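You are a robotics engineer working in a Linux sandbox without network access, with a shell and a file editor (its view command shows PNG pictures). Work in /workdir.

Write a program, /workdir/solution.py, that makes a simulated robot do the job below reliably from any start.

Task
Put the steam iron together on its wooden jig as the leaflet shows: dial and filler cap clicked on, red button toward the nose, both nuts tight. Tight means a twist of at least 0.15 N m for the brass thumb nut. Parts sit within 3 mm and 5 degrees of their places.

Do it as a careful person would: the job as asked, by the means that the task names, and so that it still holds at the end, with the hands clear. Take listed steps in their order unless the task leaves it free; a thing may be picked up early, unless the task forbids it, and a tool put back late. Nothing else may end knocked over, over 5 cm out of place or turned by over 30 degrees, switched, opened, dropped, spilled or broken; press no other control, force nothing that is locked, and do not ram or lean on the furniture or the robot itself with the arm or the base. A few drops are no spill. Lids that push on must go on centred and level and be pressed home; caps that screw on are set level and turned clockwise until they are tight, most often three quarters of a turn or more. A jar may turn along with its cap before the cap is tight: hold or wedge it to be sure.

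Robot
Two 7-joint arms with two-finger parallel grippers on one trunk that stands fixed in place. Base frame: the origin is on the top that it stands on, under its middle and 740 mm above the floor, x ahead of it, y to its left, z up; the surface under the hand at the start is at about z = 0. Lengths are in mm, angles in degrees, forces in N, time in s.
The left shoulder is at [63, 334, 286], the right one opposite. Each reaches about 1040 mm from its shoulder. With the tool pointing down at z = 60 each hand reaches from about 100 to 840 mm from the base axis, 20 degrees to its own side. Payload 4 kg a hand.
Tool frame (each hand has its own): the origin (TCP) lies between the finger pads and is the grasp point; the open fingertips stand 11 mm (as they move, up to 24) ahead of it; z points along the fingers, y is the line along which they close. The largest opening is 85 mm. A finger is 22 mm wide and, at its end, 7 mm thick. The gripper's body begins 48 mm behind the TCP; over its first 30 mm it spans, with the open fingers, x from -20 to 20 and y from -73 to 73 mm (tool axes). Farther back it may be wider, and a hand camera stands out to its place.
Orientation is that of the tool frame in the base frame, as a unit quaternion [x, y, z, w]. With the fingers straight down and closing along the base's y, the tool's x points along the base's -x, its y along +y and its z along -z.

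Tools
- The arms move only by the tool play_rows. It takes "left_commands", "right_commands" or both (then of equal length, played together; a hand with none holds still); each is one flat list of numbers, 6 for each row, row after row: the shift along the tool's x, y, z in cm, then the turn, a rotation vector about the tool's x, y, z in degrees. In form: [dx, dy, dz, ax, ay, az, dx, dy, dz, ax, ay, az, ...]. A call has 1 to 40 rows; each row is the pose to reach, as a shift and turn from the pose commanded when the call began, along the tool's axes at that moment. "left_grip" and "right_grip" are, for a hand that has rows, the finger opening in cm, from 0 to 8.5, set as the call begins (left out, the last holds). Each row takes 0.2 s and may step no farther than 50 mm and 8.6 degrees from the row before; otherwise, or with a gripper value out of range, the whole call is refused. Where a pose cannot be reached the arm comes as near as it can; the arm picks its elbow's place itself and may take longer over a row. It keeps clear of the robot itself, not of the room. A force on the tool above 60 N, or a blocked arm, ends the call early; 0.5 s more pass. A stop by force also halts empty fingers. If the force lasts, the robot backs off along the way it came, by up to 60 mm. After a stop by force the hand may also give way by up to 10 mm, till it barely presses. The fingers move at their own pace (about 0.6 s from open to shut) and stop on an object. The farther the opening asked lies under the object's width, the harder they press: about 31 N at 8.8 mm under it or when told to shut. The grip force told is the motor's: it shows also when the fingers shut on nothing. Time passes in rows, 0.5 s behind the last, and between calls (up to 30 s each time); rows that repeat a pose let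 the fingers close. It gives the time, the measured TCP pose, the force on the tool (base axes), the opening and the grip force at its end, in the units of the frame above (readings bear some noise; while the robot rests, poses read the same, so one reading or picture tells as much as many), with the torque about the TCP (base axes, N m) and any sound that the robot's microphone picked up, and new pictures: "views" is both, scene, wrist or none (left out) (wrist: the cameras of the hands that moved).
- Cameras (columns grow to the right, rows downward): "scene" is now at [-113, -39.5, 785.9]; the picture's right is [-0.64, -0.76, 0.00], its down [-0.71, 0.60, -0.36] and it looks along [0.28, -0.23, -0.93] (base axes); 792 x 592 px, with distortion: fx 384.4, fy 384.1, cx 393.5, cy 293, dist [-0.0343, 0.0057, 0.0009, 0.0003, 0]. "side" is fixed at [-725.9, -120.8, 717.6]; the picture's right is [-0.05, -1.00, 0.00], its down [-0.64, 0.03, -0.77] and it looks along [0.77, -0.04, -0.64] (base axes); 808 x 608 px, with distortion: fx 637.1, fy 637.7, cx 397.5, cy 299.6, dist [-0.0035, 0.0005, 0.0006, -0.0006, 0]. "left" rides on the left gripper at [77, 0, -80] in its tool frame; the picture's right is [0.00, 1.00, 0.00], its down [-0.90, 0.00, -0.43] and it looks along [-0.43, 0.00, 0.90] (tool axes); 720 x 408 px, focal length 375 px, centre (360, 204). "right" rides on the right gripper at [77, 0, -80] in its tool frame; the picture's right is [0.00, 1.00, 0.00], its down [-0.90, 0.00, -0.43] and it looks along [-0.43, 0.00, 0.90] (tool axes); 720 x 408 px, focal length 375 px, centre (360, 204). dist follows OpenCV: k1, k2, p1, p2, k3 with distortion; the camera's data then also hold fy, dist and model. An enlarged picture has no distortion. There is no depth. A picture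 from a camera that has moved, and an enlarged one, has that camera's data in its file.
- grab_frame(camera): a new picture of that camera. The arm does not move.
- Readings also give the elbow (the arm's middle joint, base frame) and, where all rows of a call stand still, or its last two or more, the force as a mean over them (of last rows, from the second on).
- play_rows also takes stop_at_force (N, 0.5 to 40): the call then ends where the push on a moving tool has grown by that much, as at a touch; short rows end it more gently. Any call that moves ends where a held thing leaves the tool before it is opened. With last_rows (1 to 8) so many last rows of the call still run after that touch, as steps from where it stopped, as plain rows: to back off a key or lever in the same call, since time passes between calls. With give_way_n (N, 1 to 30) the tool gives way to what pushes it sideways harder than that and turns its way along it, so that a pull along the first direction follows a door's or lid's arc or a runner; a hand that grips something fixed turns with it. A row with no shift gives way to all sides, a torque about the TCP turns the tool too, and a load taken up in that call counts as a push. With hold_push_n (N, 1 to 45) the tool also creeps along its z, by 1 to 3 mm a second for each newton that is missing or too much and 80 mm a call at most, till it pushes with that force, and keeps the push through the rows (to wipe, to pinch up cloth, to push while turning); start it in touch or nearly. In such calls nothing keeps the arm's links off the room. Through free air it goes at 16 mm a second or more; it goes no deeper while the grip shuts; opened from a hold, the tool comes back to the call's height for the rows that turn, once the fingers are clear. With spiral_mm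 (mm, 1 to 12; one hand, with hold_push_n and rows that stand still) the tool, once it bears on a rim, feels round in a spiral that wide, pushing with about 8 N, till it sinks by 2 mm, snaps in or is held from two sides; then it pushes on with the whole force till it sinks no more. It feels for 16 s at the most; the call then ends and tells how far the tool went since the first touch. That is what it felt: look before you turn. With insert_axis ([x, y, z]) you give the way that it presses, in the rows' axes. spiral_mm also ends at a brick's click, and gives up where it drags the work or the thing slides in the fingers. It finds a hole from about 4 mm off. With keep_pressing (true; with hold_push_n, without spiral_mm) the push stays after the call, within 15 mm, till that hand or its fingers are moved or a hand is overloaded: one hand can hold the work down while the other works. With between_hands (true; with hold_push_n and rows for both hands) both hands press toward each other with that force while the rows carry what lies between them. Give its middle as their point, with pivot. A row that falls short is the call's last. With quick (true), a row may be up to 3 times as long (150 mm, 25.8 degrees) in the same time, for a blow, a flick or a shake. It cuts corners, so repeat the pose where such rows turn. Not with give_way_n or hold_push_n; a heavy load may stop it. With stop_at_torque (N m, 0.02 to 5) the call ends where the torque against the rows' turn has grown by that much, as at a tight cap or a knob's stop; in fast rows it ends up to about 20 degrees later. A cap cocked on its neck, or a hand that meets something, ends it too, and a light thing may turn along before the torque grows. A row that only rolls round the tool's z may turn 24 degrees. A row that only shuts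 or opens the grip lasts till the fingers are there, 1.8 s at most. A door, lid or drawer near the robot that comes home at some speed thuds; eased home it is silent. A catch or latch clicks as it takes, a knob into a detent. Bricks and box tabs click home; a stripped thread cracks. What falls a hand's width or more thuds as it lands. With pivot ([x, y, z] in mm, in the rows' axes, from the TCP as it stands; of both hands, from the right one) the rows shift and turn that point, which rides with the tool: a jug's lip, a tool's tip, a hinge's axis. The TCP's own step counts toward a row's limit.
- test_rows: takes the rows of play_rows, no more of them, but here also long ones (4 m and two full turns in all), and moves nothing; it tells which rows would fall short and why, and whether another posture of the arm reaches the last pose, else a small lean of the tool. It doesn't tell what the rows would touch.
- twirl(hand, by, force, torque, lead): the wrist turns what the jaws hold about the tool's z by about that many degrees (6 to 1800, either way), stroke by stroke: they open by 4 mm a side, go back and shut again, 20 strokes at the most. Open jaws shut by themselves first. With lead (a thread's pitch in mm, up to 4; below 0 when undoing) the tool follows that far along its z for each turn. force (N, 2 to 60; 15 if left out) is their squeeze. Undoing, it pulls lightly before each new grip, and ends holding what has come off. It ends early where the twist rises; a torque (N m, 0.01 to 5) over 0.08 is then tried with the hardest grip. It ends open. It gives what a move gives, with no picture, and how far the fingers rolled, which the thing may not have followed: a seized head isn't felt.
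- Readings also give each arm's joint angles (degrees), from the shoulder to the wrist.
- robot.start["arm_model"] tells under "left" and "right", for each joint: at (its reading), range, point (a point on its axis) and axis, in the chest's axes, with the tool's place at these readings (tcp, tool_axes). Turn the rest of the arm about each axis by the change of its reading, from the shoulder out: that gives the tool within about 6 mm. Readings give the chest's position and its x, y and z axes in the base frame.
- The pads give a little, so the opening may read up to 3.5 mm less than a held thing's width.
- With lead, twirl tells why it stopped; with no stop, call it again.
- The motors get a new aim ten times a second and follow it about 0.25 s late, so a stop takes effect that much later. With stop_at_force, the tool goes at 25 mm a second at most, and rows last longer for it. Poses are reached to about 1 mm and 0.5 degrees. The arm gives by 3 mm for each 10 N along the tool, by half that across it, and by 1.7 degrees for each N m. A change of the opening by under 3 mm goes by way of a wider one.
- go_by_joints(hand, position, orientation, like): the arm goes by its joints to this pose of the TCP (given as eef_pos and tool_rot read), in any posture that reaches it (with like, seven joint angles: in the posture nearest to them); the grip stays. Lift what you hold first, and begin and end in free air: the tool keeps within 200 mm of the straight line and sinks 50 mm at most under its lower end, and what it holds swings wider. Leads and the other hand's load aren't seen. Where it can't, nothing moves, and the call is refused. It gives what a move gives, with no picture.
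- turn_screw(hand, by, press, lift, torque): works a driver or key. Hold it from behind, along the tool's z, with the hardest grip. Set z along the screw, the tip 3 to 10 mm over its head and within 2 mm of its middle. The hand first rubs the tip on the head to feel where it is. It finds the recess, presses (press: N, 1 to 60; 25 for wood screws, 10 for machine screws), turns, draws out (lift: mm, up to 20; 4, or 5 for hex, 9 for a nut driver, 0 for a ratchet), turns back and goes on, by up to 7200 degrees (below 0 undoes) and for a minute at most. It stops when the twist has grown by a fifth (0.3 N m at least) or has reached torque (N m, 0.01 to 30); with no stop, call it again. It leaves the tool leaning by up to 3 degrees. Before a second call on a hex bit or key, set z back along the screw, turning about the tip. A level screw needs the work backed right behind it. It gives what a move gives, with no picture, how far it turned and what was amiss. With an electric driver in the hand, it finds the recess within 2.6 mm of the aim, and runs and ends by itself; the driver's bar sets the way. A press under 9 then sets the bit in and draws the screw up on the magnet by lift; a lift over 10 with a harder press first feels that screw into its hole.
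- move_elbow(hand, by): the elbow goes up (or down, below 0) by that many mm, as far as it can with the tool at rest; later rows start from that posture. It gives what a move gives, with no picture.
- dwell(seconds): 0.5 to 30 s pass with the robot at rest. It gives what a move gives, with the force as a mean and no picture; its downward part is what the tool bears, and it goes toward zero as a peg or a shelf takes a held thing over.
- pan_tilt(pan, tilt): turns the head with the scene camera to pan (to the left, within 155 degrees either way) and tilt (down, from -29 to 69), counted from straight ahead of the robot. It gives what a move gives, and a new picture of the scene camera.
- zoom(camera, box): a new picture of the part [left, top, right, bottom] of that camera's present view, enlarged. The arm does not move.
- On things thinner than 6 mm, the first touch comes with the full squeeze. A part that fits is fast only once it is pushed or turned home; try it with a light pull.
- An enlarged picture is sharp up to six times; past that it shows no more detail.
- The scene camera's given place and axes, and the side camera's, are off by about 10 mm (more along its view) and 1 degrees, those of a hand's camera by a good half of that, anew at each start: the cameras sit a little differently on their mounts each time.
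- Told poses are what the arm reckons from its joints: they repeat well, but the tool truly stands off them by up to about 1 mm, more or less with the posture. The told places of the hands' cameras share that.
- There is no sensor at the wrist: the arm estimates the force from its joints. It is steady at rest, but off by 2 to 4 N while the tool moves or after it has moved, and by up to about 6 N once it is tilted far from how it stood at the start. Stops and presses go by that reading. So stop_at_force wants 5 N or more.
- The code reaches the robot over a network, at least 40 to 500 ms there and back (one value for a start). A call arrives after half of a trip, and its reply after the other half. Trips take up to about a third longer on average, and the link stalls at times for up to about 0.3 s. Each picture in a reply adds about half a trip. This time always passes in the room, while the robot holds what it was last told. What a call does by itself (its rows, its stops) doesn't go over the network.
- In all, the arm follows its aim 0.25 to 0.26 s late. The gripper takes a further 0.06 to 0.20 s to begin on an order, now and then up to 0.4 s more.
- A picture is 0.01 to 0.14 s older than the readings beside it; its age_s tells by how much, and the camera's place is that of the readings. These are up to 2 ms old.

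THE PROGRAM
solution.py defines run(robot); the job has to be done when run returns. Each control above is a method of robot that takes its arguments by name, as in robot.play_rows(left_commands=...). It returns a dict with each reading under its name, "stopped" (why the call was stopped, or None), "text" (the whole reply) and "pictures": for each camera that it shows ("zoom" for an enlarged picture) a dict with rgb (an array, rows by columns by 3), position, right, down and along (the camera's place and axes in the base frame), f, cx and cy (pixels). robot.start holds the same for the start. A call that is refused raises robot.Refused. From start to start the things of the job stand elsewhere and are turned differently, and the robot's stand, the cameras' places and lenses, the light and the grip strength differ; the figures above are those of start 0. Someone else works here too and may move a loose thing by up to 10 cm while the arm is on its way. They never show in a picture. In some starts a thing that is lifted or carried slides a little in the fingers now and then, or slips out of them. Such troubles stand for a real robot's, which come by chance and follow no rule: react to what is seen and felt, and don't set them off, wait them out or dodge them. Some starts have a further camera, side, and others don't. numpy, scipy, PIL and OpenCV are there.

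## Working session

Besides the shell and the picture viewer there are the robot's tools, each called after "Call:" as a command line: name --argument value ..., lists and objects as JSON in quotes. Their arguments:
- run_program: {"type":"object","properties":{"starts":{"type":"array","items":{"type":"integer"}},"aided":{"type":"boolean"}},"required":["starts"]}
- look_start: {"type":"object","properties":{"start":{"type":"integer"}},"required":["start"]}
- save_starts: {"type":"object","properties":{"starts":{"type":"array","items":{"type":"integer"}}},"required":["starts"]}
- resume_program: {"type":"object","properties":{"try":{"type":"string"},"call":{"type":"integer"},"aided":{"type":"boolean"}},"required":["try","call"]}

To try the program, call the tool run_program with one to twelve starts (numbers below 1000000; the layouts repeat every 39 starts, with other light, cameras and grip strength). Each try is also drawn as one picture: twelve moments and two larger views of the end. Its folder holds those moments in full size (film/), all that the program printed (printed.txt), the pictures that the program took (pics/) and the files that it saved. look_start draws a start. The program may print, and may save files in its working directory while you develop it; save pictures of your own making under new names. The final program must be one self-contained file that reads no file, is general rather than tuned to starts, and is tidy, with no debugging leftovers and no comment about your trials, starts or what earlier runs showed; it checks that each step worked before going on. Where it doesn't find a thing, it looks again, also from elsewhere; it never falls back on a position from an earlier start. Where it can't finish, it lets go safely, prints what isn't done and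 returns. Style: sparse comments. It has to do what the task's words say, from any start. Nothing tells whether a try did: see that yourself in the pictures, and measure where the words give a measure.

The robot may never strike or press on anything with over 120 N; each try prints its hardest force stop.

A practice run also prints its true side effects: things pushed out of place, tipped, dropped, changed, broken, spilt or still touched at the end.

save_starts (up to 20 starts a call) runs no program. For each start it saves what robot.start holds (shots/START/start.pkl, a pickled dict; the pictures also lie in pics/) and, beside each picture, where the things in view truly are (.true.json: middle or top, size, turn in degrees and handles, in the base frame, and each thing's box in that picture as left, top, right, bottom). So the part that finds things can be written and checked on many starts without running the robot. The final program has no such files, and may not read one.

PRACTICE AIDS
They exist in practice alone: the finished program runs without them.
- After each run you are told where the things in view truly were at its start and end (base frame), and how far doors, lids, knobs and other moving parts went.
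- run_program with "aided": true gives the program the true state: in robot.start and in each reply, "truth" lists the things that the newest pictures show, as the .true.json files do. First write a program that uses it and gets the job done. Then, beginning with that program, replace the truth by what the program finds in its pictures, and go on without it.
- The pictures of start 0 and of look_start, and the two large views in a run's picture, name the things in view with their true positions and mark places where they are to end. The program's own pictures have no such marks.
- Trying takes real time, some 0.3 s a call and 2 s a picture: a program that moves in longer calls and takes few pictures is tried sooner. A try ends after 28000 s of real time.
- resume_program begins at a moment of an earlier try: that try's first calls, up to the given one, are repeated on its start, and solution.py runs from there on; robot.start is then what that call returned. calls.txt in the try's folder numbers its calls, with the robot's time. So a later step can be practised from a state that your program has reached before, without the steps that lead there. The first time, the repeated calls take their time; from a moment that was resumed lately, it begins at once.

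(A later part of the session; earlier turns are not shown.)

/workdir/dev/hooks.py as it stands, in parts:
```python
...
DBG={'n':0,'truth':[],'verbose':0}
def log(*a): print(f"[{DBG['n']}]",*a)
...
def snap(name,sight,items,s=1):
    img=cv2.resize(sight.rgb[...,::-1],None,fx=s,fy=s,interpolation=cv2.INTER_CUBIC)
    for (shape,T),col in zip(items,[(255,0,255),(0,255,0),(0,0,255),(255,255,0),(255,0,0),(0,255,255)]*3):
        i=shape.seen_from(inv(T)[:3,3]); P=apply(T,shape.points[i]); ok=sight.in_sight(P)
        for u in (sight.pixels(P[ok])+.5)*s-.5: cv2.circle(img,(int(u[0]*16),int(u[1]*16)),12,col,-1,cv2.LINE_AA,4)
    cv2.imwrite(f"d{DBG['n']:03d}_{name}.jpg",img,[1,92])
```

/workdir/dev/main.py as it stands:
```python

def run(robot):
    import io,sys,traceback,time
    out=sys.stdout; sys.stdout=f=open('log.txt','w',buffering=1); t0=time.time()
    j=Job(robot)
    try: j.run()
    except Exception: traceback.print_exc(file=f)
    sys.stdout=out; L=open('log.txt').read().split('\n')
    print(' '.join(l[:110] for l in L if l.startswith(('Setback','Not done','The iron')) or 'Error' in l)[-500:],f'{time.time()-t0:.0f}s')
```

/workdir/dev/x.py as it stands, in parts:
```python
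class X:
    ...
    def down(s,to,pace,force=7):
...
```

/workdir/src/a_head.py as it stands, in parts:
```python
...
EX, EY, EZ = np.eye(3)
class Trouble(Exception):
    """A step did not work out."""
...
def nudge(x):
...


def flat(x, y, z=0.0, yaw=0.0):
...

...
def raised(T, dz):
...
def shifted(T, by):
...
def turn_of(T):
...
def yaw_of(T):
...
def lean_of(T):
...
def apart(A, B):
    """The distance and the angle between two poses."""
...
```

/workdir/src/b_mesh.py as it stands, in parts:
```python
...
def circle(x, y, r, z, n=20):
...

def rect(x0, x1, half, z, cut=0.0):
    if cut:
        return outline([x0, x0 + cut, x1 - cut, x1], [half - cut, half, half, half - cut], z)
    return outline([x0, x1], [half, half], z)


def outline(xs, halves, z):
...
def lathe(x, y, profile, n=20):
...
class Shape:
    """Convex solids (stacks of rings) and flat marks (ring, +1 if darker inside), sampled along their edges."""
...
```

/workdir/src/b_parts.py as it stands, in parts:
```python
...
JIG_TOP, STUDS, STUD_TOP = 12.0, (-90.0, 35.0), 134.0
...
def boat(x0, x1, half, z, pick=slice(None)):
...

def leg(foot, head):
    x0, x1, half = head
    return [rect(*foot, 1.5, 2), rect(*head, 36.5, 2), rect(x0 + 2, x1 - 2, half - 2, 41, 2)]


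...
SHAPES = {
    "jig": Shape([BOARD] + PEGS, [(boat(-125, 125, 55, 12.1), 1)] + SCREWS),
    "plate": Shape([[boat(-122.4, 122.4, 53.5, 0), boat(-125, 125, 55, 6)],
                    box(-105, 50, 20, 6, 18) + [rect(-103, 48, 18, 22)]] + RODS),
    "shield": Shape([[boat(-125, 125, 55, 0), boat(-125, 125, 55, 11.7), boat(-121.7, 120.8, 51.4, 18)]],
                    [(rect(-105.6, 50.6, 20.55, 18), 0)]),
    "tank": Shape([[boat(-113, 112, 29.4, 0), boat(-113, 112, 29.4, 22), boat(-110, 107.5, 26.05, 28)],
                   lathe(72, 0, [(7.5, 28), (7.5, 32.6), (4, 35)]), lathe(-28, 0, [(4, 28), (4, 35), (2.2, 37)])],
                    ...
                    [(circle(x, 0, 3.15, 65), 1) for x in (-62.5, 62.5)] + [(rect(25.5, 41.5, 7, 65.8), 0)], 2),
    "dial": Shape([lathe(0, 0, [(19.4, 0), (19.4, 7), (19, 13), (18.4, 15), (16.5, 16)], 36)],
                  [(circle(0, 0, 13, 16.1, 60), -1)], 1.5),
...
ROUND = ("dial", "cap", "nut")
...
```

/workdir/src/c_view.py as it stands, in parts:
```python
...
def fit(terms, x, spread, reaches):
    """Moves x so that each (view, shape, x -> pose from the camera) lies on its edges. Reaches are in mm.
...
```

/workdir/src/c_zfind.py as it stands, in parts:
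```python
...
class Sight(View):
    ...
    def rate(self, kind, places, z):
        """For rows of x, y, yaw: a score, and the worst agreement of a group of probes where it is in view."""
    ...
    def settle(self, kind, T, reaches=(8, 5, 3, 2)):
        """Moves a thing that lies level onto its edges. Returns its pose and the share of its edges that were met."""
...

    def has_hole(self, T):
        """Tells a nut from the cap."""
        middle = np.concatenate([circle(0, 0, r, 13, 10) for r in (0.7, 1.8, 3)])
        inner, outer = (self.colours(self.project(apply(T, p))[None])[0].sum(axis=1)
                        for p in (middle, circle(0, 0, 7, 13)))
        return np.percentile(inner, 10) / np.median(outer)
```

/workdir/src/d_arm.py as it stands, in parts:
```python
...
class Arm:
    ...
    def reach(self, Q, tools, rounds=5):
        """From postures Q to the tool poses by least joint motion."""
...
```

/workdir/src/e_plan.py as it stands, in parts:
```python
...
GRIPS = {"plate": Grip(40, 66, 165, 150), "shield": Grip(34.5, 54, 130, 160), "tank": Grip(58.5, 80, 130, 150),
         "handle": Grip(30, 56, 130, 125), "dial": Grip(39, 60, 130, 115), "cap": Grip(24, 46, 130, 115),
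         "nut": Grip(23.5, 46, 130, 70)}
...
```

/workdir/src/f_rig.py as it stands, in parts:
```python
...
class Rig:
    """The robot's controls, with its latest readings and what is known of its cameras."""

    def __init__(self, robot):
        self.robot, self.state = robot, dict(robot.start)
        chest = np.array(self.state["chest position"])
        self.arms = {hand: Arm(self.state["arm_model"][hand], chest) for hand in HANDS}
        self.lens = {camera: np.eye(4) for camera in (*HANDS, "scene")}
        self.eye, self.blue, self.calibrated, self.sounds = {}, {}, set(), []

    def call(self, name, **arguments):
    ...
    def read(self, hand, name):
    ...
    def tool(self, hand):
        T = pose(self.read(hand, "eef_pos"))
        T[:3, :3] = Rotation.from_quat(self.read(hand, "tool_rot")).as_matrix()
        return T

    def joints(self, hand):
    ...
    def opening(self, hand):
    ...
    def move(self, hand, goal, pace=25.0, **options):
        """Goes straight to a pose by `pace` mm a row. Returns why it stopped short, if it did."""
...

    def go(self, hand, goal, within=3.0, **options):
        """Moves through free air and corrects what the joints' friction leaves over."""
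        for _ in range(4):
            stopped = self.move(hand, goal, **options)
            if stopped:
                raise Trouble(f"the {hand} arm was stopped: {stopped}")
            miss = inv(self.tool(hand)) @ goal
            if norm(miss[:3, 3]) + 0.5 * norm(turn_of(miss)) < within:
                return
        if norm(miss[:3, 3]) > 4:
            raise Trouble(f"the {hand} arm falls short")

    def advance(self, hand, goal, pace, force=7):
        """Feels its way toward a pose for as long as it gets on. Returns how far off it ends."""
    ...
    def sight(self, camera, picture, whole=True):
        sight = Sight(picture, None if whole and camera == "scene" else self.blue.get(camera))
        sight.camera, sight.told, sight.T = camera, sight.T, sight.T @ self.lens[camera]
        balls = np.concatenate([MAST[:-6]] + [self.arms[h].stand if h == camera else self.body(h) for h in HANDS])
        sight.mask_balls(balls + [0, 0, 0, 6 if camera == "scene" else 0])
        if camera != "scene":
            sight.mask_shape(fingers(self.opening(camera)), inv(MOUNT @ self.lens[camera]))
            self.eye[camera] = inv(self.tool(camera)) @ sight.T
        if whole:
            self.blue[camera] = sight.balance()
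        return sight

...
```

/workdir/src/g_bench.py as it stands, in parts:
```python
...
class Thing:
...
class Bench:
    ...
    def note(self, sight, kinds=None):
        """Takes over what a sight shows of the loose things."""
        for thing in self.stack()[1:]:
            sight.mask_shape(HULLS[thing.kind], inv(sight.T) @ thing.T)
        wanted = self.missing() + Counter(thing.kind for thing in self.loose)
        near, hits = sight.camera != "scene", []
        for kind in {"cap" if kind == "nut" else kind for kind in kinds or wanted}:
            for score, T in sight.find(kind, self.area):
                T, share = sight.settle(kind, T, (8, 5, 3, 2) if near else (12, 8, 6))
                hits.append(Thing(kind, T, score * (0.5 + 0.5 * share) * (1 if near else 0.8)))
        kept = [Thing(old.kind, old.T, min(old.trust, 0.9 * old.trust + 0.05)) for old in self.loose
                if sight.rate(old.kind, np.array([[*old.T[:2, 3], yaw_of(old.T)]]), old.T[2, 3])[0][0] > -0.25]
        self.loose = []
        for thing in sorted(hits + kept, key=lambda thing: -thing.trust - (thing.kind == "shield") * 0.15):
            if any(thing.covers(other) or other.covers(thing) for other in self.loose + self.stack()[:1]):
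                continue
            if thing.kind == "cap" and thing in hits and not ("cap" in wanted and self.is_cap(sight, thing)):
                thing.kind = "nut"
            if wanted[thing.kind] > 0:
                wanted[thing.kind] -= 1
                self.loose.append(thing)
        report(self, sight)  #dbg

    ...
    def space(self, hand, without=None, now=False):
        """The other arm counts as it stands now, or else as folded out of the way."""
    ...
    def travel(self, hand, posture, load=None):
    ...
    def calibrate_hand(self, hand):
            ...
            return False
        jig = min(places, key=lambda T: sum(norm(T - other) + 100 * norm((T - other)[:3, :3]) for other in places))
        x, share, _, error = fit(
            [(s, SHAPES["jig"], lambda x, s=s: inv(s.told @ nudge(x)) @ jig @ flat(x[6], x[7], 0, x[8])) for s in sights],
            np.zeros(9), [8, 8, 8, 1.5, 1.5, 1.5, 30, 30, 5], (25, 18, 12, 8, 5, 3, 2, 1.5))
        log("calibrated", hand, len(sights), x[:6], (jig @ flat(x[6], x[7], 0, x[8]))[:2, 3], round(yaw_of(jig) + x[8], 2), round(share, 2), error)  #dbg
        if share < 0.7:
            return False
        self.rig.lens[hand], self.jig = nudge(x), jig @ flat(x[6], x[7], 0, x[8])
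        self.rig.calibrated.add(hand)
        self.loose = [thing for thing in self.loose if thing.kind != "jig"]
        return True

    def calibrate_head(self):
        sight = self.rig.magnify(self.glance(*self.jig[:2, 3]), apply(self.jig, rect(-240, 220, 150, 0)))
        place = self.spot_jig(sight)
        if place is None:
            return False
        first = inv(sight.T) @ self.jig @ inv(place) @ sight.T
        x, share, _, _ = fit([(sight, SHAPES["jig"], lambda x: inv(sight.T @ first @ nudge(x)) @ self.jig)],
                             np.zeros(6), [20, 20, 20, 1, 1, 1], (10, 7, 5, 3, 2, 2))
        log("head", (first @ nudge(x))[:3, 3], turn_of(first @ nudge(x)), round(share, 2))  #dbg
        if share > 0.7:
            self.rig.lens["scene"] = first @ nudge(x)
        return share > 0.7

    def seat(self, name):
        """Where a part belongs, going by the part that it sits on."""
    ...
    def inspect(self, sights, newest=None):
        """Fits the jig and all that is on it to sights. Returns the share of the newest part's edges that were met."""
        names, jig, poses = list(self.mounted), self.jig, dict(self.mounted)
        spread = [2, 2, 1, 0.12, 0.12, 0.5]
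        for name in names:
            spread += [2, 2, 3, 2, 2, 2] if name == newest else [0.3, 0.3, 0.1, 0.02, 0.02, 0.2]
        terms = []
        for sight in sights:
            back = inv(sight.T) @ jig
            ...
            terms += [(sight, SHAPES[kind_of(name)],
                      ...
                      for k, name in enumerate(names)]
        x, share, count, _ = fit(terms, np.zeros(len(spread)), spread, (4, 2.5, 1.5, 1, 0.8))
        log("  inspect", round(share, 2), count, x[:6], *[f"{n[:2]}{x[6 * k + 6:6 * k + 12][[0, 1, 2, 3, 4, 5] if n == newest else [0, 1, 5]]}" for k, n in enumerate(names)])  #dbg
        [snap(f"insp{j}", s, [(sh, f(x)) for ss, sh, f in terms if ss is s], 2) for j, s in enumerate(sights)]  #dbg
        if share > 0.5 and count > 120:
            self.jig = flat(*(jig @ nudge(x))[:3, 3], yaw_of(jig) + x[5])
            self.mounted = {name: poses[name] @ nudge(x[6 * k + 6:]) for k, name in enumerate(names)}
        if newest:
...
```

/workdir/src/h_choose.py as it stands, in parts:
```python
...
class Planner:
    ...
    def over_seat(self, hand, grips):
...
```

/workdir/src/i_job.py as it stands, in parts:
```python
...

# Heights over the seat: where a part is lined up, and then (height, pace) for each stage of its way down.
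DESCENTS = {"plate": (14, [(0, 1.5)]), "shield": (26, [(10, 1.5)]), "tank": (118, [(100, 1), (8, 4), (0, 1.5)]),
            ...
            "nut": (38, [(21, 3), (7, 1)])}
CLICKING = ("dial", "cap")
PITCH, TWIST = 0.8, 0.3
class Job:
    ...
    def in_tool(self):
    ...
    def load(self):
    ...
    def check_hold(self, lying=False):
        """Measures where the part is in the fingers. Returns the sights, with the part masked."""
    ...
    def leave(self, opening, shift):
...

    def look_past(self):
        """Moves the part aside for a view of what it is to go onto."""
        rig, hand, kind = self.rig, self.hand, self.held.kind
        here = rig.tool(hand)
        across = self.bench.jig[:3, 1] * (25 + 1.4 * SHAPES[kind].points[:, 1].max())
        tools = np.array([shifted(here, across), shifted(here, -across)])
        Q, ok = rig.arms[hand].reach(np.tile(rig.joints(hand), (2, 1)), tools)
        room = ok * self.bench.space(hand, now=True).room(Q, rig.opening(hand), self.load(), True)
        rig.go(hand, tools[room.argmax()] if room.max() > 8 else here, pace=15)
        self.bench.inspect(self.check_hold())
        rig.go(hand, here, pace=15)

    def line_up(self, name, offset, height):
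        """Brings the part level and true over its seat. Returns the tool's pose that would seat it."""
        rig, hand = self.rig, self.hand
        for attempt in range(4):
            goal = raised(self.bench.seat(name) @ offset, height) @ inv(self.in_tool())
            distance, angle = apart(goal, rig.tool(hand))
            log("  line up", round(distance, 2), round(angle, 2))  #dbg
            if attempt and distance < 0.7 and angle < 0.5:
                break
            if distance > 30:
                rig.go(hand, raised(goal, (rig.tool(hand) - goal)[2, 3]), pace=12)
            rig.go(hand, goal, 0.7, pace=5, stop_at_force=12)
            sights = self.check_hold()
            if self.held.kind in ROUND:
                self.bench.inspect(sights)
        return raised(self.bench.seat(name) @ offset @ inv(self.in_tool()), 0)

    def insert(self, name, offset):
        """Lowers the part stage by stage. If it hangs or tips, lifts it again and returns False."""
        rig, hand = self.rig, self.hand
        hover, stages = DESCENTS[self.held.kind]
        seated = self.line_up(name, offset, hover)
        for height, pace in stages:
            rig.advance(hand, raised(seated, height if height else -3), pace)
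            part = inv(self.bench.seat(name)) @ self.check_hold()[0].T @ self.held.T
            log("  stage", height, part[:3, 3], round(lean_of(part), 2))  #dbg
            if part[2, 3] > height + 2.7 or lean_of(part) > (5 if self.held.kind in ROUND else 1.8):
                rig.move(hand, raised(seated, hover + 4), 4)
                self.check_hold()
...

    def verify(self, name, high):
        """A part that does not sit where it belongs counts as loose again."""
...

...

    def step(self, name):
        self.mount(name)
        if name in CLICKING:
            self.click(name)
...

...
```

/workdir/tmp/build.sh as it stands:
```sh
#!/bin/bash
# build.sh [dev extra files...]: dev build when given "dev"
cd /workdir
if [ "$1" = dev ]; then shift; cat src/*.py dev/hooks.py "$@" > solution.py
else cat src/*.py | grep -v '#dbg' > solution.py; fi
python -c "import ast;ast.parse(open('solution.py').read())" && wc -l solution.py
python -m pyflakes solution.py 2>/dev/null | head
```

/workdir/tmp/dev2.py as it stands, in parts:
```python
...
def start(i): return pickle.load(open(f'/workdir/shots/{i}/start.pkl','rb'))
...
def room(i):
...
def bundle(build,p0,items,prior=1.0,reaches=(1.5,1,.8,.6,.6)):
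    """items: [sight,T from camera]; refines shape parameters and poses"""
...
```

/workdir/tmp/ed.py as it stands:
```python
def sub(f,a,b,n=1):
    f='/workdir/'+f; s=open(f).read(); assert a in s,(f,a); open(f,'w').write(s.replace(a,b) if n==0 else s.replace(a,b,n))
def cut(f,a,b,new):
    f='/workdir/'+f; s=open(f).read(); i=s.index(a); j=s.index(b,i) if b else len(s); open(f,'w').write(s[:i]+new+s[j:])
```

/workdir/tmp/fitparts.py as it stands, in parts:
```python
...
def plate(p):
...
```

View /workdir/tmp/m.png

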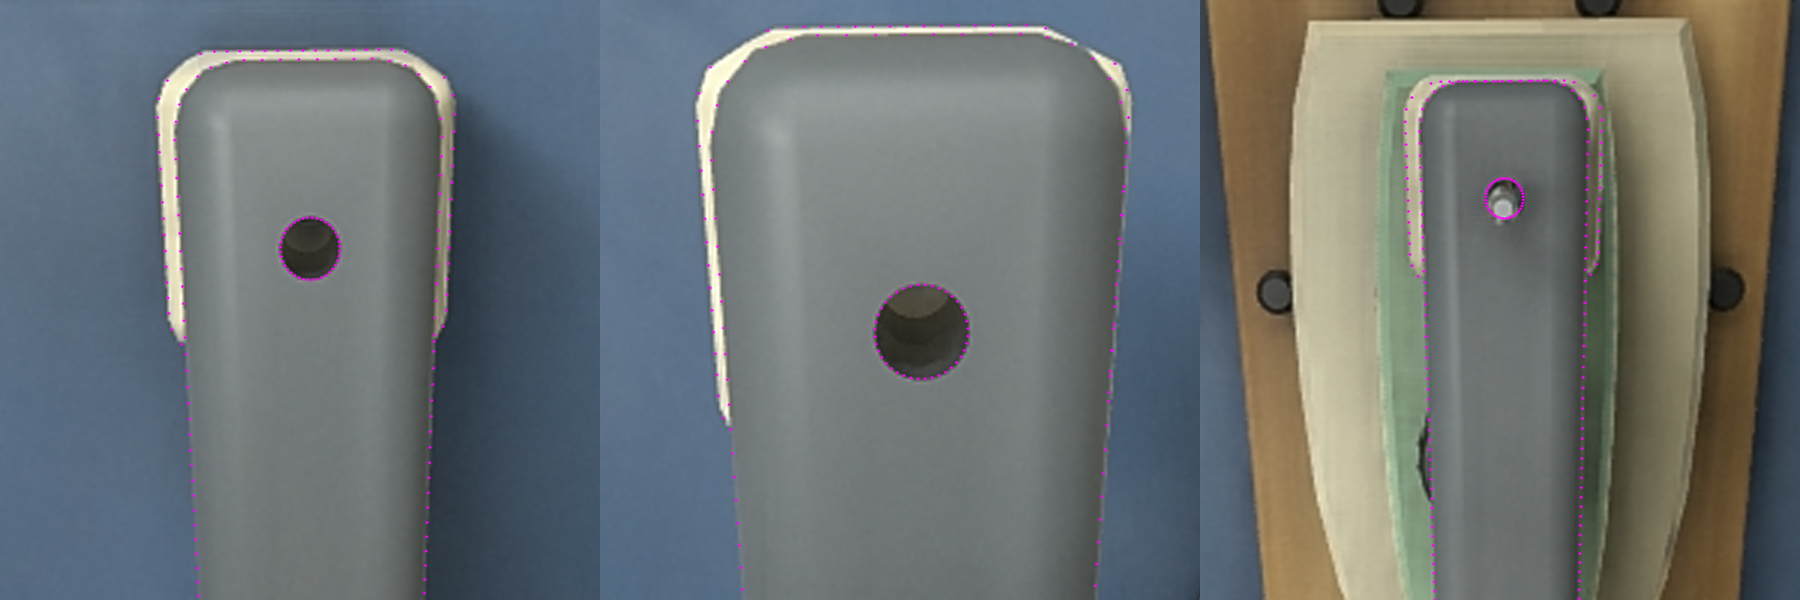

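```bash
cd /workdir && cat > tmp/e.py <<'E'
exec(open('tmp/ed.py').read())
# models
sub('src/b_mesh.py',"""def rect(x0, x1, half, z, cut=0.0):
    if cut:
        return outline([x0, x0 + cut, x1 - cut, x1], [half - cut, half, half, half - cut], z)
    return outline([x0, x1], [half, half], z)
""","""def rect(x0, x1, half, z, r=0.0):
    if not r:
        return outline([x0, x1], [half, half], z)
    c, s = r * np.cos(np.radians([[0, 30, 60, 90], [90, 60, 30, 0]]))
    return outline(np.r_[x0 + r - c, x1 - r + s], half - r + np.r_[s, c], z)
""")
cut('src/b_parts.py','def leg(','PEGS =','''def bar(x0, x1, half, z0, z1, r):
    steps = [(r - r * np.cos(a), r - r * np.sin(a)) for a in np.radians([0, 30, 60, 86])]
    levels = [(inset, z0 + dz) for inset, dz in steps[::-1]] + [(inset, z1 - dz) for inset, dz in steps]
    return [rect(x0 + inset, x1 - inset, half - inset, z, r - inset) for inset, z in levels]


BOARD = [rect(-160, 140, 75, 0), rect(-160, 140, 75, 10.8), rect(-158.8, 138.8, 73.8, JIG_TOP)]
''')
cut('src/b_parts.py','    "tank": Shape([[boat(-113, 112','    "dial": Shape([lathe(0, 0, [(19.4','''    "tank": Shape([[boat(-113.6, 111.7, 29.35, 0), boat(-113.6, 111.7, 29.35, 22.7), boat(-110.1, 107.8, 25.95, 28)],
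                   lathe(72, 0, [(7.5, 28), (7.5, 32.6), (4, 35)]), lathe(-28, 0, [(3.95, 28), (3.95, 34.8), (2.15, 37)])],
                  [(circle(x, 0, 3.3, 28, 40), 1) for x in STUDS] + [(circle(72, 0, 3.4, 35.1), 1)], 2.5),
    "handle": Shape([bar(-81.6, 78.35, 15.05, 41, 65, 7),
                     [rect(-84.5, -41.2, 19.3, 1.5, 4.8), rect(-81.5, -45.1, 19.2, 36.5, 4.8)],
                     [rect(47.5, 81, 13.6, 1.5, 4.8), rect(50, 76, 14, 36.5, 4.8)]],
                    [(circle(x, 0, 3.3, 65, 40), 1) for x in (-62.5, 62.5)] + [(rect(26.35, 42.25, 6.9, 65.3), 0)], 2),
''')
# frames
sub('src/f_rig.py',"""        self.eye, self.blue,""","""        self.frame = {camera: np.eye(4) for camera in self.lens}
        self.eye, self.blue,""")
sub('src/f_rig.py',"""        T[:3, :3] = Rotation.from_quat(self.read(hand, "tool_rot")).as_matrix()
        return T
""","""        T[:3, :3] = Rotation.from_quat(self.read(hand, "tool_rot")).as_matrix()
        return self.frame[hand] @ T
""")
sub('src/f_rig.py',"""        sight.camera, sight.told, sight.T = camera, sight.T, sight.T @ self.lens[camera]
""","""        sight.camera, sight.told = camera, self.frame[camera] @ sight.T
        sight.T = sight.told @ self.lens[camera]
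""")
sub('src/f_rig.py','''    """The robot's controls, with its latest readings and what is known of its cameras."""
''','''    """The robot's controls and latest readings. `lens` corrects a camera's mount, `frame` an arm's reckoning."""
''')
sub('src/f_rig.py',"""    def go(self, hand""",'''    def wriggle(self, hand, goal, radius):
        """Creeps to a pose in level circles that swell and fade, so that a hole finds its stud."""
        tool, shares = self.tool(hand), np.linspace(0, 1, 39)[1:, None]
        step, phase = inv(tool) @ goal, np.radians(57) * np.arange(38)[:, None]
        swell = radius * np.minimum(4 * shares, 1) * np.minimum(5 - 5 * shares, 1) * (0.85 + 0.15 * np.cos(phase * 0.4))
        circling = swell * (np.cos(phase) * tool[0, :3] + np.sin(phase) * tool[1, :3])
        rows = np.c_[(shares * step[:3, 3] + circling) / 10, shares * turn_of(step)]
        return self.rows(hand, np.r_[rows, rows[-1:]])["stopped"]

    def go(self, hand''')
sub('src/g_bench.py',"""        self.rig.lens[hand], self.jig = nudge(x), jig @ flat(x[6], x[7], 0, x[8])
""","""        self.rig.lens[hand] = nudge(x)
        self.agree(hand, jig @ flat(x[6], x[7], 0, x[8]))
""")
sub('src/g_bench.py',"""    def calibrate_head(self):""",'''    def agree(self, hand, jig):
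        """The jig keeps the place where it was first measured; a hand that sees it elsewhere is set right."""
        self.jig = jig if self.jig is None else self.jig
        self.rig.frame[hand] = self.jig @ inv(jig) @ self.rig.frame[hand]

    def calibrate_head(self):''')
sub('src/g_bench.py',"""        x, share, count, _ = fit(terms, np.zeros(len(spread)), spread, (4, 2.5, 1.5, 1, 0.8))
""","""        tries = []
        for dx, dy in ((0, 0), (3, 0), (-3, 0), (0, 3), (0, -3)):
            tries.append(fit(terms, np.r_[dx, dy, np.zeros(len(spread) - 2)], spread, (4, 2.5, 1.5, 1, 0.8)))
            if tries[-1][1] > 0.8:
                break
        x, share, count, _ = max(tries, key=lambda result: result[1])
""")
sub('src/g_bench.py',"""            self.jig = flat(*(jig @ nudge(x))[:3, 3], yaw_of(jig) + x[5])
""","""            self.agree(sights[0].camera, flat(*(jig @ nudge(x))[:3, 3], yaw_of(jig) + x[5]))
""")
sub('src/g_bench.py',"""                if sight.rate(old.kind, np.array([[*old.T[:2, 3], yaw_of(old.T)]]), old.T[2, 3])[0][0] > -0.25]
""","""                if not sight.belies(old.kind, old.T)]
""")
sub('src/c_zfind.py',"""    def has_hole(self, T):""",'''    def belies(self, kind, T):
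        """Whether neither a thing's colours nor, as under glare, its edges are where it was."""
        score = self.rate(kind, np.array([[*T[:2, 3], yaw_of(T)]]), T[2, 3])[0][0]
        return score < -0.25 and self.settle(kind, T, (6, 4, 3, 2))[1] < 0.75

    def has_hole(self, T):''')
# insertion
cut('src/i_job.py','# Heights over the seat','CLICKING','''# Heights over the seat: where a part is lined up, and the stages of its way down. Stages marked True pass a tight
# spot: the tips of the studs, the step under their threads, or the top of a post.
DESCENTS = {"plate": (14, [(0, False)]), "shield": (26, [(10, False)]),
            "tank": (118, [(112.5, False), (106, True), (95.5, False), (90, True), (68, False), (38, False), (7, False),
                           (0, False)]),
            "handle": (90, [(84.5, False), (78, True), (67.5, False), (62, True), (38, False), (7, False), (0, False)]),
            "dial": (18, [(1, False)]), "cap": (16, [(2, False)]), "nut": (38, [(21, False), (7, False)])}
''')
cut('src/i_job.py','    def look_past(self):','    def verify(self','''    def look_past(self):
        """Moves the part to either side for views of what it is to go onto."""
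        rig, hand, kind = self.rig, self.hand, self.held.kind
        here = rig.tool(hand)
        across = self.bench.jig[:3, 1] * (32 + 1.4 * SHAPES[kind].points[:, 1].max())
        tools = np.array([shifted(here, across), shifted(here, -across)])
        Q, ok = rig.arms[hand].reach(np.tile(rig.joints(hand), (2, 1)), tools)
        free = ok & (self.bench.space(hand, now=True).room(Q, rig.opening(hand), self.load(), True) > 8)
        sights = []
        for tool in tools[free] if free.any() else [here]:
            rig.go(hand, tool, pace=15)
            sights += self.check_hold()
        self.bench.inspect(sights)
        rig.go(hand, here, pace=15)

    def tool_for(self, name, turn, height):
        """The tool's pose that has the part level, `height` over its seat."""
        return raised(self.bench.seat(name) @ turn, height) @ inv(self.in_tool())

    def line_up(self, name, turn, height):
        rig, hand = self.rig, self.hand
        for attempt in range(4):
            goal = self.tool_for(name, turn, height)
            distance, angle = apart(goal, rig.tool(hand))
            log("  line up", round(distance, 2), round(angle, 2))  #dbg
            if attempt and distance < 0.9 and angle < 0.6:
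                break
            if distance > 30:
                rig.go(hand, raised(goal, (rig.tool(hand) - goal)[2, 3]), pace=12)
            rig.go(hand, goal, 0.9, pace=5, stop_at_force=12)
            sights = self.check_hold()
            if self.held.kind in ROUND:
                self.bench.inspect(sights)

    def lower(self, name, turn, height, radius):
        """Takes the part one stage down. Tells whether it followed, without hanging or tipping."""
        rig, hand, before = self.rig, self.hand, self.held.T
        if radius:
            rig.wriggle(hand, self.tool_for(name, turn, height), radius)
        else:
            goal = self.tool_for(name, turn, height or -3)
            rig.advance(hand, goal, 1 + apart(goal, rig.tool(hand))[0] / 12)
        part = inv(self.bench.seat(name)) @ self.check_hold()[0].T @ self.held.T
        log("  stage", height, radius, part[:3, 3], turn_of(part), rig.read(hand, "force"))  #dbg
        if self.held.kind in ROUND:
            return part[2, 3] < height + 2.7 and lean_of(part) < 5
        tipped = apart(before, self.held.T)[1] > 1 and part[2, 3] + np.radians(lean_of(part)) * 60 > height + 1.3
        return part[2, 3] < height + (1.7 if radius else 2.7) and not tipped

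    def insert(self, name, turn):
        """Lowers the part stage by stage. Where it hangs, it is levelled and tried again in wider circles."""
        rig, hand = self.rig, self.hand
        hover, stages = DESCENTS[self.held.kind]
        self.line_up(name, turn, hover)
        reached = hover
        for height, tight in stages:
            for radius in (1.3, 1.8, 2.3) if tight else (0, 1.3, 1.8):
                if self.lower(name, turn, height, radius):
                    break
                now = (inv(self.bench.seat(name)) @ rig.tool(hand) @ self.in_tool())[2, 3]
                rig.move(hand, self.tool_for(name, turn, min(now + 5, reached + 1)), 1)
                self.check_hold()
            else:
                rig.wriggle(hand, self.tool_for(name, turn, hover + 6), 1)
                self.check_hold()
                return False
            reached = height
        return True

    def install(self, planner):
        rig, bench, hand, name, kind = self.rig, self.bench, self.hand, planner.name, planner.kind
        turns = np.array([flat(0, 0, 0, yaw) for yaw in range(0, 360 if kind in ROUND else 1, 15)])
        cost, _, Q = planner.over_seat(hand, turns @ inv(self.in_tool()))
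        k = (cost + np.abs(Q - rig.joints(hand)).max(axis=1) / 100).argmin()
        if np.isinf(cost[k]):
            raise Trouble(f"the {kind} cannot be put on as it is held")
        bench.travel(hand, Q[k], self.load())
        over = rig.tool(hand)
        for _ in range(2):
            if kind not in ROUND:
                rig.go(hand, raised(rig.tool(hand), (over - rig.tool(hand))[2, 3]), pace=12)
                self.look_past()
            keep(self, "insert")  #dbg
            if self.insert(name, turns[k]):
                break
        else:
            raise Trouble(f"the {kind} does not go onto its seat")
        if kind in CLICKING:
            rig.move(hand, raised(rig.tool(hand), -9), 0.6, stop_at_force=11)
        bench.mounted[name] = inv(bench.jig) @ raised(bench.seat(name), 6 * (kind == "nut"))
        self.leave(GRIPS[kind].width + 14, (over - rig.tool(hand))[2, 3] * EZ)
        self.verify(name, 9 if kind == "nut" else 2.7)

''')
sub('src/i_job.py',"""    def step(self, name):
""","""    def step(self, name):
        keep(self, "step " + name)  #dbg
""")
open('dev/hooks.py','a').write('''
def keep(job,tag):
    r,b=job.rig,job.bench; th=lambda t:None if t is None else (t.kind,t.T,t.trust)
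    d=dict(rig={k:getattr(r,k) for k in('lens','frame','eye','blue','calibrated','sounds')},model={k:r.robot.start[k] for k in('arm_model','chest position') if k in r.robot.start},
       bench={k:getattr(b,k) for k in('jig','mounted','area','walls','floor','doubt','first_bodies')},table=b.table[::7],loose=[th(t) for t in b.loose],held=th(job.held),hand=job.hand,done=job.done)
    pickle.dump(d,open(f"k{DBG['n']}.pkl",'wb')); log('KEEP',tag)
def revive(robot,run,call):
    d=pickle.load(open(f'/workdir/runs/{run}/k{call}.pkl','rb')); DBG['n']=call
    for k,v in d['model'].items(): robot.start.setdefault(k,v)
    robot.start.update({k:v for k,v in robot.dwell(seconds=0.5).items() if k not in('pictures',)})
    j=Job(robot); j.rig.__dict__.update(d['rig']); j.bench.__dict__.update(d['bench']); j.bench.table=d['table']
    j.bench.loose=[Thing(*t) for t in d['loose']]; j.held=d['held'] and Thing(*d['held']); j.hand=d['hand']; j.done=d['done']
    return j
''')
sub('dev/hooks.py','''    cv2.imwrite(f"d{DBG['n']:03d}_{name}.jpg",img,[1,92])''','''    cv2.imwrite(f"d{DBG['n']:03d}_{name}.jpg",img,[1,88])
    pickle.dump(dict(f=sight.f,centre=sight.centre,T=sight.T,mask=cv2.imencode('.png',(sight.depth>0).astype(np.uint8))[1],items=[(next(k for k in SHAPES if SHAPES[k] is s),T) for s,T in items]),open(f"d{DBG['n']:03d}_{name}.pkl",'wb'))''')
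E
python tmp/e.py && tmp/build.sh dev dev/main.py && grep -n "BOARD =" -B1 -A1 src/b_parts.py && grep -n "rect(.*, [0-9.]*, [0-9.]*, [0-9.]*, [0-9.]*)" src/*.py | cut -c1-100
```

```text
1773 solution.py
22-
23:BOARD = [rect(-160, 140, 75, 0), rect(-160, 140, 75, 10.8), rect(-158.8, 138.8, 73.8, JIG_TOP)]
24-PEGS = [lathe(x, side * y, [(5.9, JIG_TOP), (5.9, 15.5), (4.3, 18.2)], 12)
src/b_parts.py:40:                     [rect(47.5, 81, 13.6, 1.5, 4.8), rect(50, 76, 14, 36.5, 4.8)]
```

```bash
cd /workdir && cat > tmp/e.py <<'E'
exec(open('tmp/ed.py').read())
cut('src/i_job.py','    def lower(self','    def install(self','''    def lower(self, name, turn, height, radius):
        """Takes the part one stage down. If it hangs or tips instead, returns the height at which it does."""
        rig, hand, before = self.rig, self.hand, self.held.T
        if radius:
            rig.wriggle(hand, self.tool_for(name, turn, height), radius)
        else:
            goal = self.tool_for(name, turn, height or -3)
            rig.advance(hand, goal, 1 + apart(goal, rig.tool(hand))[0] / 12)
        part = inv(self.bench.seat(name)) @ self.check_hold()[0].T @ self.held.T
        log("  stage", height, radius, part[:3, 3], turn_of(part), rig.read(hand, "force"))  #dbg
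        top = part[2, 3] + np.radians(lean_of(part)) * (12 if self.held.kind in ROUND else 62)
        tipped = self.held.kind not in ROUND and apart(before, self.held.T)[1] > 1
        return top if top > height + (1.3 if tipped else 2.1 if radius else 3) else None

    def insert(self, name, turn):
        """Lowers the part stage by stage. Where it hangs, it is levelled and tried again in wider circles."""
        rig, hand = self.rig, self.hand
        hover, stages = DESCENTS[self.held.kind]
        self.line_up(name, turn, hover)
        stages, radius, misses = list(stages), 1.3, 0
        while stages and misses < 5 and radius < 2.5:
            height, tight = stages[0]
            hung = self.lower(name, turn, height, radius * tight)
            if hung is None:
                stages, radius = stages[1:], 1.3
                continue
            stages = stages if tight else [(max(height, hung - 4), True)] + stages
            radius, misses = radius + 0.5 * tight, misses + 1
            rig.move(hand, self.tool_for(name, turn, hung + 3), 1)
            self.check_hold()
        if stages:
            rig.wriggle(hand, self.tool_for(name, turn, hover + 6), 1)
            self.check_hold()
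        return not stages

''')
E
python tmp/e.py && tmp/build.sh dev dev/main.py
```

```text
1773 solution.py
```

Call:
run_program --starts '[28,3,5,21]' --aided true

```text
start 28: the program ran to its end; ended at 1213 s after 427 calls; force stops 0; side effects: none; picture: runs/013_start28/film.png
truly, at the start (base frame, mm): sole plate middle [189.0, 173.0, 67.0], turned 163.0 degrees; cream heat shield middle [210.0, -635.0, 9.0], turned -91.0 degrees; green water tank middle [448.0, 123.0, 19.0], turned 110.0 degrees; grey handle middle [479.0, -583.0, 33.0], turned -177.0 degrees; black heat dial middle [471.0, -490.0, 8.0], turned 55.0 degrees; yellow filler cap middle [473.0, -239.0, 8.0], turned 4.0 degrees; brass thumb nut middle [451.0, -358.0, 7.0], turned 75.0 degrees; brass thumb nut middle [517.0, -341.0, 7.0], turned -46.0 degrees; leaflet middle [663.0, -252.0, 133.0], turned -86.0 degrees
truly, at the end (base frame, mm): sole plate middle [310.0, -260.0, 79.0], turned -90.0 degrees; cream heat shield middle [309.0, -260.0, 27.0], turned -91.0 degrees; green water tank middle [309.0, -258.0, 54.0], turned -90.0 degrees; grey handle middle [309.0, -231.0, 97.0], turned -91.0 degrees; black heat dial middle [309.0, -231.0, 72.0], turned 69.0 degrees; yellow filler cap middle [309.0, -331.0, 72.0], turned -26.0 degrees; brass thumb nut middle [310.0, -295.0, 136.0], turned -9.0 degrees; brass thumb nut middle [310.0, -170.0, 136.0], turned -69.0 degrees
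Setback: the right arm was stopped: stopped in row 10 (right hand): the held thing left the tool; the commande The iron is put together. 947s

start 3: the program ran to its end; ended at 461 s after 279 calls; force stops 0; side effects: none; picture: runs/013_start3/film.png
truly, at the start (base frame, mm): sole plate middle [121.0, 630.0, 67.0], turned 34.0 degrees; cream heat shield middle [232.0, -58.0, 9.0], turned -176.0 degrees; green water tank middle [402.0, 534.0, 19.0], turned -99.0 degrees; grey handle middle [435.0, -16.0, 33.0], turned -68.0 degrees; black heat dial middle [525.0, 499.0, 8.0], turned 149.0 degrees; yellow filler cap middle [320.0, 453.0, 8.0], turned 172.0 degrees; brass thumb nut middle [310.0, 546.0, 7.0], turned 35.0 degrees; brass thumb nut middle [178.0, 255.0, 7.0], turned -98.0 degrees; leaflet middle [608.0, 173.0, 133.0], turned -87.0 degrees
truly, at the end (base frame, mm): sole plate middle [310.0, 241.0, 79.0], turned -89.0 degrees; cream heat shield middle [309.0, 245.0, 38.0], turned -90.0 degrees; green water tank middle [402.0, 534.0, 19.0], turned -99.0 degrees; grey handle middle [435.0, -16.0, 33.0], turned -68.0 degrees; black heat dial middle [525.0, 499.0, 8.0], turned 149.0 degrees; yellow filler cap middle [320.0, 453.0, 8.0], turned 172.0 degrees; brass thumb nut middle [310.0, 546.0, 7.0], turned 35.0 degrees; brass thumb nut middle [178.0, 255.0, 7.0], turned -98.0 degrees
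Setback: the right arm was stopped: stopped (right hand): the held thing left the tool; the commanded pose is  Setback: no shield was found. Setback: no shield was found. Setback: no shield was found. Setback: no shield was found. Not done: shield, tank, dial, cap, handle, nut 1, nut 2. 371s

start 5: the program ran to its end; ended at 287 s after 150 calls; force stops 0; side effects: none; picture: runs/013_start5/film.png
truly, at the start (base frame, mm): sole plate middle [252.0, -217.0, 67.0], turned -47.0 degrees; cream heat shield middle [912.0, -159.0, 9.0], turned -84.0 degrees; green water tank middle [199.0, 118.0, 19.0], turned 162.0 degrees; grey handle middle [745.0, 100.0, 33.0], turned -31.0 degrees; black heat dial middle [382.0, 28.0, 8.0], turned -166.0 degrees; yellow filler cap middle [357.0, 97.0, 8.0], turned -102.0 degrees; brass thumb nut middle [540.0, -161.0, 7.0], turned -1.0 degrees; brass thumb nut middle [500.0, 160.0, 7.0], turned -77.0 degrees; leaflet middle [632.0, 305.0, 133.0], turned -5.0 degrees
truly, at the end (base frame, mm): sole plate middle [609.0, -40.0, 79.0], turned 0.0 degrees; cream heat shield middle [973.0, -181.0, 9.0], turned -80.0 degrees; green water tank middle [199.0, 118.0, 19.0], turned 162.0 degrees; grey handle middle [745.0, 100.0, 33.0], turned -31.0 degrees; black heat dial middle [382.0, 28.0, 8.0], turned -166.0 degrees; yellow filler cap middle [357.0, 97.0, 8.0], turned -102.0 degrees; brass thumb nut middle [540.0, -161.0, 7.0], turned -1.0 degrees; brass thumb nut middle [500.0, 160.0, 7.0], turned -77.0 degrees
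Setback: the fingers did not shut on the shield as they should. Setback: the fingers met something on their way to the shield. Setback: the fingers met something on their way to the shield. Setback: the fingers met something on their way to the shield. Setback: the fingers met something on their way to the shield. Not done: shield, tank, dial, cap, handle, nut 1, nut 2. 224s

start 21: the program ran to its end; ended at 1470 s after 463 calls; force stops 0; side effects: none; picture: runs/013_start21/film.png
truly, at the start (base frame, mm): sole plate middle [365.0, -171.0, 67.0], turned -24.0 degrees; cream heat shield middle [944.0, -179.0, 9.0], turned 143.0 degrees; green water tank middle [221.0, 30.0, 19.0], turned 178.0 degrees; grey handle middle [941.0, 90.0, 33.0], turned -106.0 degrees; black heat dial middle [371.0, 116.0, 8.0], turned -25.0 degrees; yellow filler cap middle [550.0, -161.0, 8.0], turned 77.0 degrees; brass thumb nut middle [553.0, 101.0, 7.0], turned -90.0 degrees; brass thumb nut middle [664.0, 94.0, 7.0], turned 0.0 degrees; leaflet middle [557.0, 291.0, 133.0], turned -4.0 degrees
truly, at the end (base frame, mm): sole plate middle [610.0, -40.0, 79.0], turned -1.0 degrees; cream heat shield middle [610.0, -40.0, 27.0], turned -1.0 degrees; green water tank middle [609.0, -41.0, 54.0], turned -1.0 degrees; grey handle middle [580.0, -40.0, 97.0], turned -1.0 degrees; black heat dial middle [582.0, -40.0, 72.0], turned -41.0 degrees; yellow filler cap middle [682.0, -42.0, 72.0], turned 0.0 degrees; brass thumb nut middle [520.0, -39.0, 136.0], turned -162.0 degrees; brass thumb nut middle [645.0, -40.0, 136.0], turned -108.0 degrees
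The iron is put together. 1177s
```

```bash
cd /workdir && grep -n -B14 -A14 "left the tool" runs/013_start3/log.txt | cut -c1-260 | head -60; echo ======; grep -n -B10 -A12 "left the tool" runs/013_start28/log.txt | cut -c1-260 | head -50
```

```text
35-[85]   stage 0 0.0 [0.12 0.11 0.86] [-0.17  0.04  0.19] [ 2.   1.6 -6.8]
36-[88]   inspect 0.91 819 [-0.55 -0.13 -0.85 -0.01  0.07  0.  ] pl[ 0.6   0.13  1.31 -0.09 -0.    0.28]
37-[88] verify plate 0.88 [0.6  0.13 1.31] 0.09 0.28
38-      TRUE [310.0, 240.0] -90.0 0 [12.0, 146.0] est [311.03 240.76  13.31] -90.0 0.1
39-[88] KEEP step shield
40-[88] plan shield seat right 0.9 [ 58.  18.  -0. 114.   0.  47. -55.] None
41-[94] note right ca(325,455|0.68) di(530,499|0.66) ha(434,-21,-69|0.64) le(610,168,-87|0.69) nu(315,547|0.72) nu(175,255|0.63) sh(231,-56,-176|0.86) ta(407,535,-99|0.67) 
42-[94] plan shield seat right 0.3 [ 58.  19.  -0. 114.   0.  47. -55.] None
43-[97]   close look [-0.09 -0.31] 0.97
44-      TRUE [232.0, -58.0] -176.0 0 [0.0, 18.0] est [230.79 -55.92   0.  ] -176.6 0.0
45-[102]   held shield 0.95 151 [ 0.39 -0.02  0.8   0.04  0.07  0.27] start 0
46-      TRUE [232.0, -58.0] -176.0 0 [0.0, 19.0] est [230.62 -55.72   0.51] -176.3 0.1
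47-[105]   held shield 0.93 150 [-0.01 -0.09 -0.29  0.01 -0.   -0.  ] start 0
48-      TRUE [231.0, -58.0] -176.0 0 [129.0, 148.0] est [230.18 -56.07 129.96] -176.3 0.4
49:[108]  > go_by_joints {'hand': 'right'} t 186.8 [273.7 265.9 211.5] F [ 1.7 -0.6 -0.1] w 0.0 33.7 | stopped: the held thing left the tool; the commanded pose is now the measured one | 
50:Setback: the right arm was stopped: stopped (right hand): the held thing left the tool; the commanded pose is now the measured one.
51-[110] KEEP step shield
52-[115]    hole 0.18 [314.22 546.69]
53-[116]    hole 0.98 [325.   455.03]
54-[117]    hole 0.22 [180.73 257.1 ]
55-[117] note scene ca(325,455|0.75) di(530,499|0.64) ha(434,-21,-69|0.63) le(612,172,-86|0.76) nu(315,547|0.75) nu(180,257|0.63) ta(407,535,-99|0.74) MISSING shield
56-[119]    hole 0.22 [175.29 255.36]
57-[119] note scene ca(325,455|0.72) di(530,499|0.63) ha(431,-23,-65|0.63) le(610,168,-87|0.74) nu(315,547|0.72) nu(175,256|0.68) ta(407,535,-99|0.71) MISSING shield
58-[119] peer [158.23 517.8    8.  ] 63
59-[120]   posture off left [-6.5  -0.02 -6.14 -0.06 -0.2  -0.01  0.77]
60-[122]    hole 0.99 [320.89 451.02]
61-[122]    hole 0.19 [310.26 545.72]
62-[123]    hole 0.12 [178.84 255.6 ]
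63-[123] note left ca(321,451|0.83) di(530,499|0.61) ha(431,-23,-65|0.62) le(610,168,-87|0.71) nu(310,546|0.78) nu(178,256|0.77) ta(407,535,-99|0.69) MISSING shield
64-[123] peer [383.23 817.8    8.  ] 38
======
13-[60] peer [ 161.47 -522.45    8.  ] 63
14-[63] note right ca(474,-240|0.73) di(472,-491|0.71) ha(480,-585,-177|0.65) le(664,-253,-87|0.68) nu(516,-342|0.66) nu(450,-358|0.61) pl(190,171,163|0.71) sh(211,-637,-90|0.91) ta(446,127,110|0.70) 
15-[63] KEEP step plate
16-[63] plan plate seat right 2.5 [74. 33. -0. 81.  0. 65. 89.] None
17-[70] note right ca(474,-240|0.71) di(472,-491|0.69) ha(480,-585,-177|0.63) le(664,-253,-87|0.66) nu(516,-342|0.65) nu(450,-358|0.60) pl(194,170,164|0.51) sh(211,-637,-90|0.87) ta(446,127,110|0.68) 
18-[70] plan plate seat right 1.4 [74. 33. -0. 81.  0. 65. 90.] None
19-[73]   close look [ 5.83 -0.05] 0.81
20-      TRUE [189.0, 173.0] 163.0 0 [0.0, 134.0] est [188.03 171.59   0.  ] 163.6 0.0
21-[78]   held plate 0.86 212 [ 0.04 -1.06  0.49 -0.   -0.03 -0.  ] start 0
22-      TRUE [190.0, 174.0] 163.0 0 [0.0, 134.0] est [188.28 172.5    0.63] 163.6 0.1
23:[80]  > play_rows {} t 143.9 [201.2 170.7 197.4] F [-1.8 -1.5  0.8] w 0.0 13.5 | row 10: the held thing left the tool; the commanded pose is now the measured one |  / heard: thud / row 10: the held thing left the tool; the commanded pose is now the measured
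24:Setback: the right arm was stopped: stopped in row 10 (right hand): the held thing left the tool; the commanded pose is now the measured one.
25-[82] KEEP step plate
26-[86]    hole 0.99 [ 474.6  -239.74]
27-[87]    hole 0.2 [ 449.68 -358.14]
28-[88]    hole 0.19 [ 515.86 -340.94]
29-[89]    hole 0.85 [ 453.25 -231.48]
30-[89] note scene ca(475,-240|0.76) di(472,-491|0.72) ha(480,-585,-176|0.66) le(664,-253,-87|0.71) nu(450,-359|0.69) nu(516,-341|0.64) pl(186,176,164|0.67) sh(211,-637,-90|0.84) ta(449,124,110|0.72) 
31-[91]    hole 0.99 [ 472.87 -237.69]
32-[92]    hole 0.2 [ 514.68 -339.78]
33-[92] note scene ca(473,-238|0.76) di(470,-490|0.71) ha(479,-584,-176|0.67) le(664,-253,-87|0.69) nu(450,-359|0.67) nu(514,-340|0.66) pl(186,176,164|0.65) sh(211,-637,-90|0.80) ta(446,127,110|0.75) 
34-[92] plan plate seat right 2.1 [75. 34. -0. 80.  0. 66. 90.] None
35-[97] note right ca(473,-238|0.74) di(470,-490|0.69) ha(479,-584,-176|0.65) le(664,-253,-87|0.67) nu(450,-359|0.65) nu(514,-340|0.65) pl(190,176,163|0.73) sh(211,-637,-90|0.77) ta(446,127,110|0.73) 
36-[97] plan plate seat right 1.4 [74. 34. -0. 80.  0. 66. 89.] None
```

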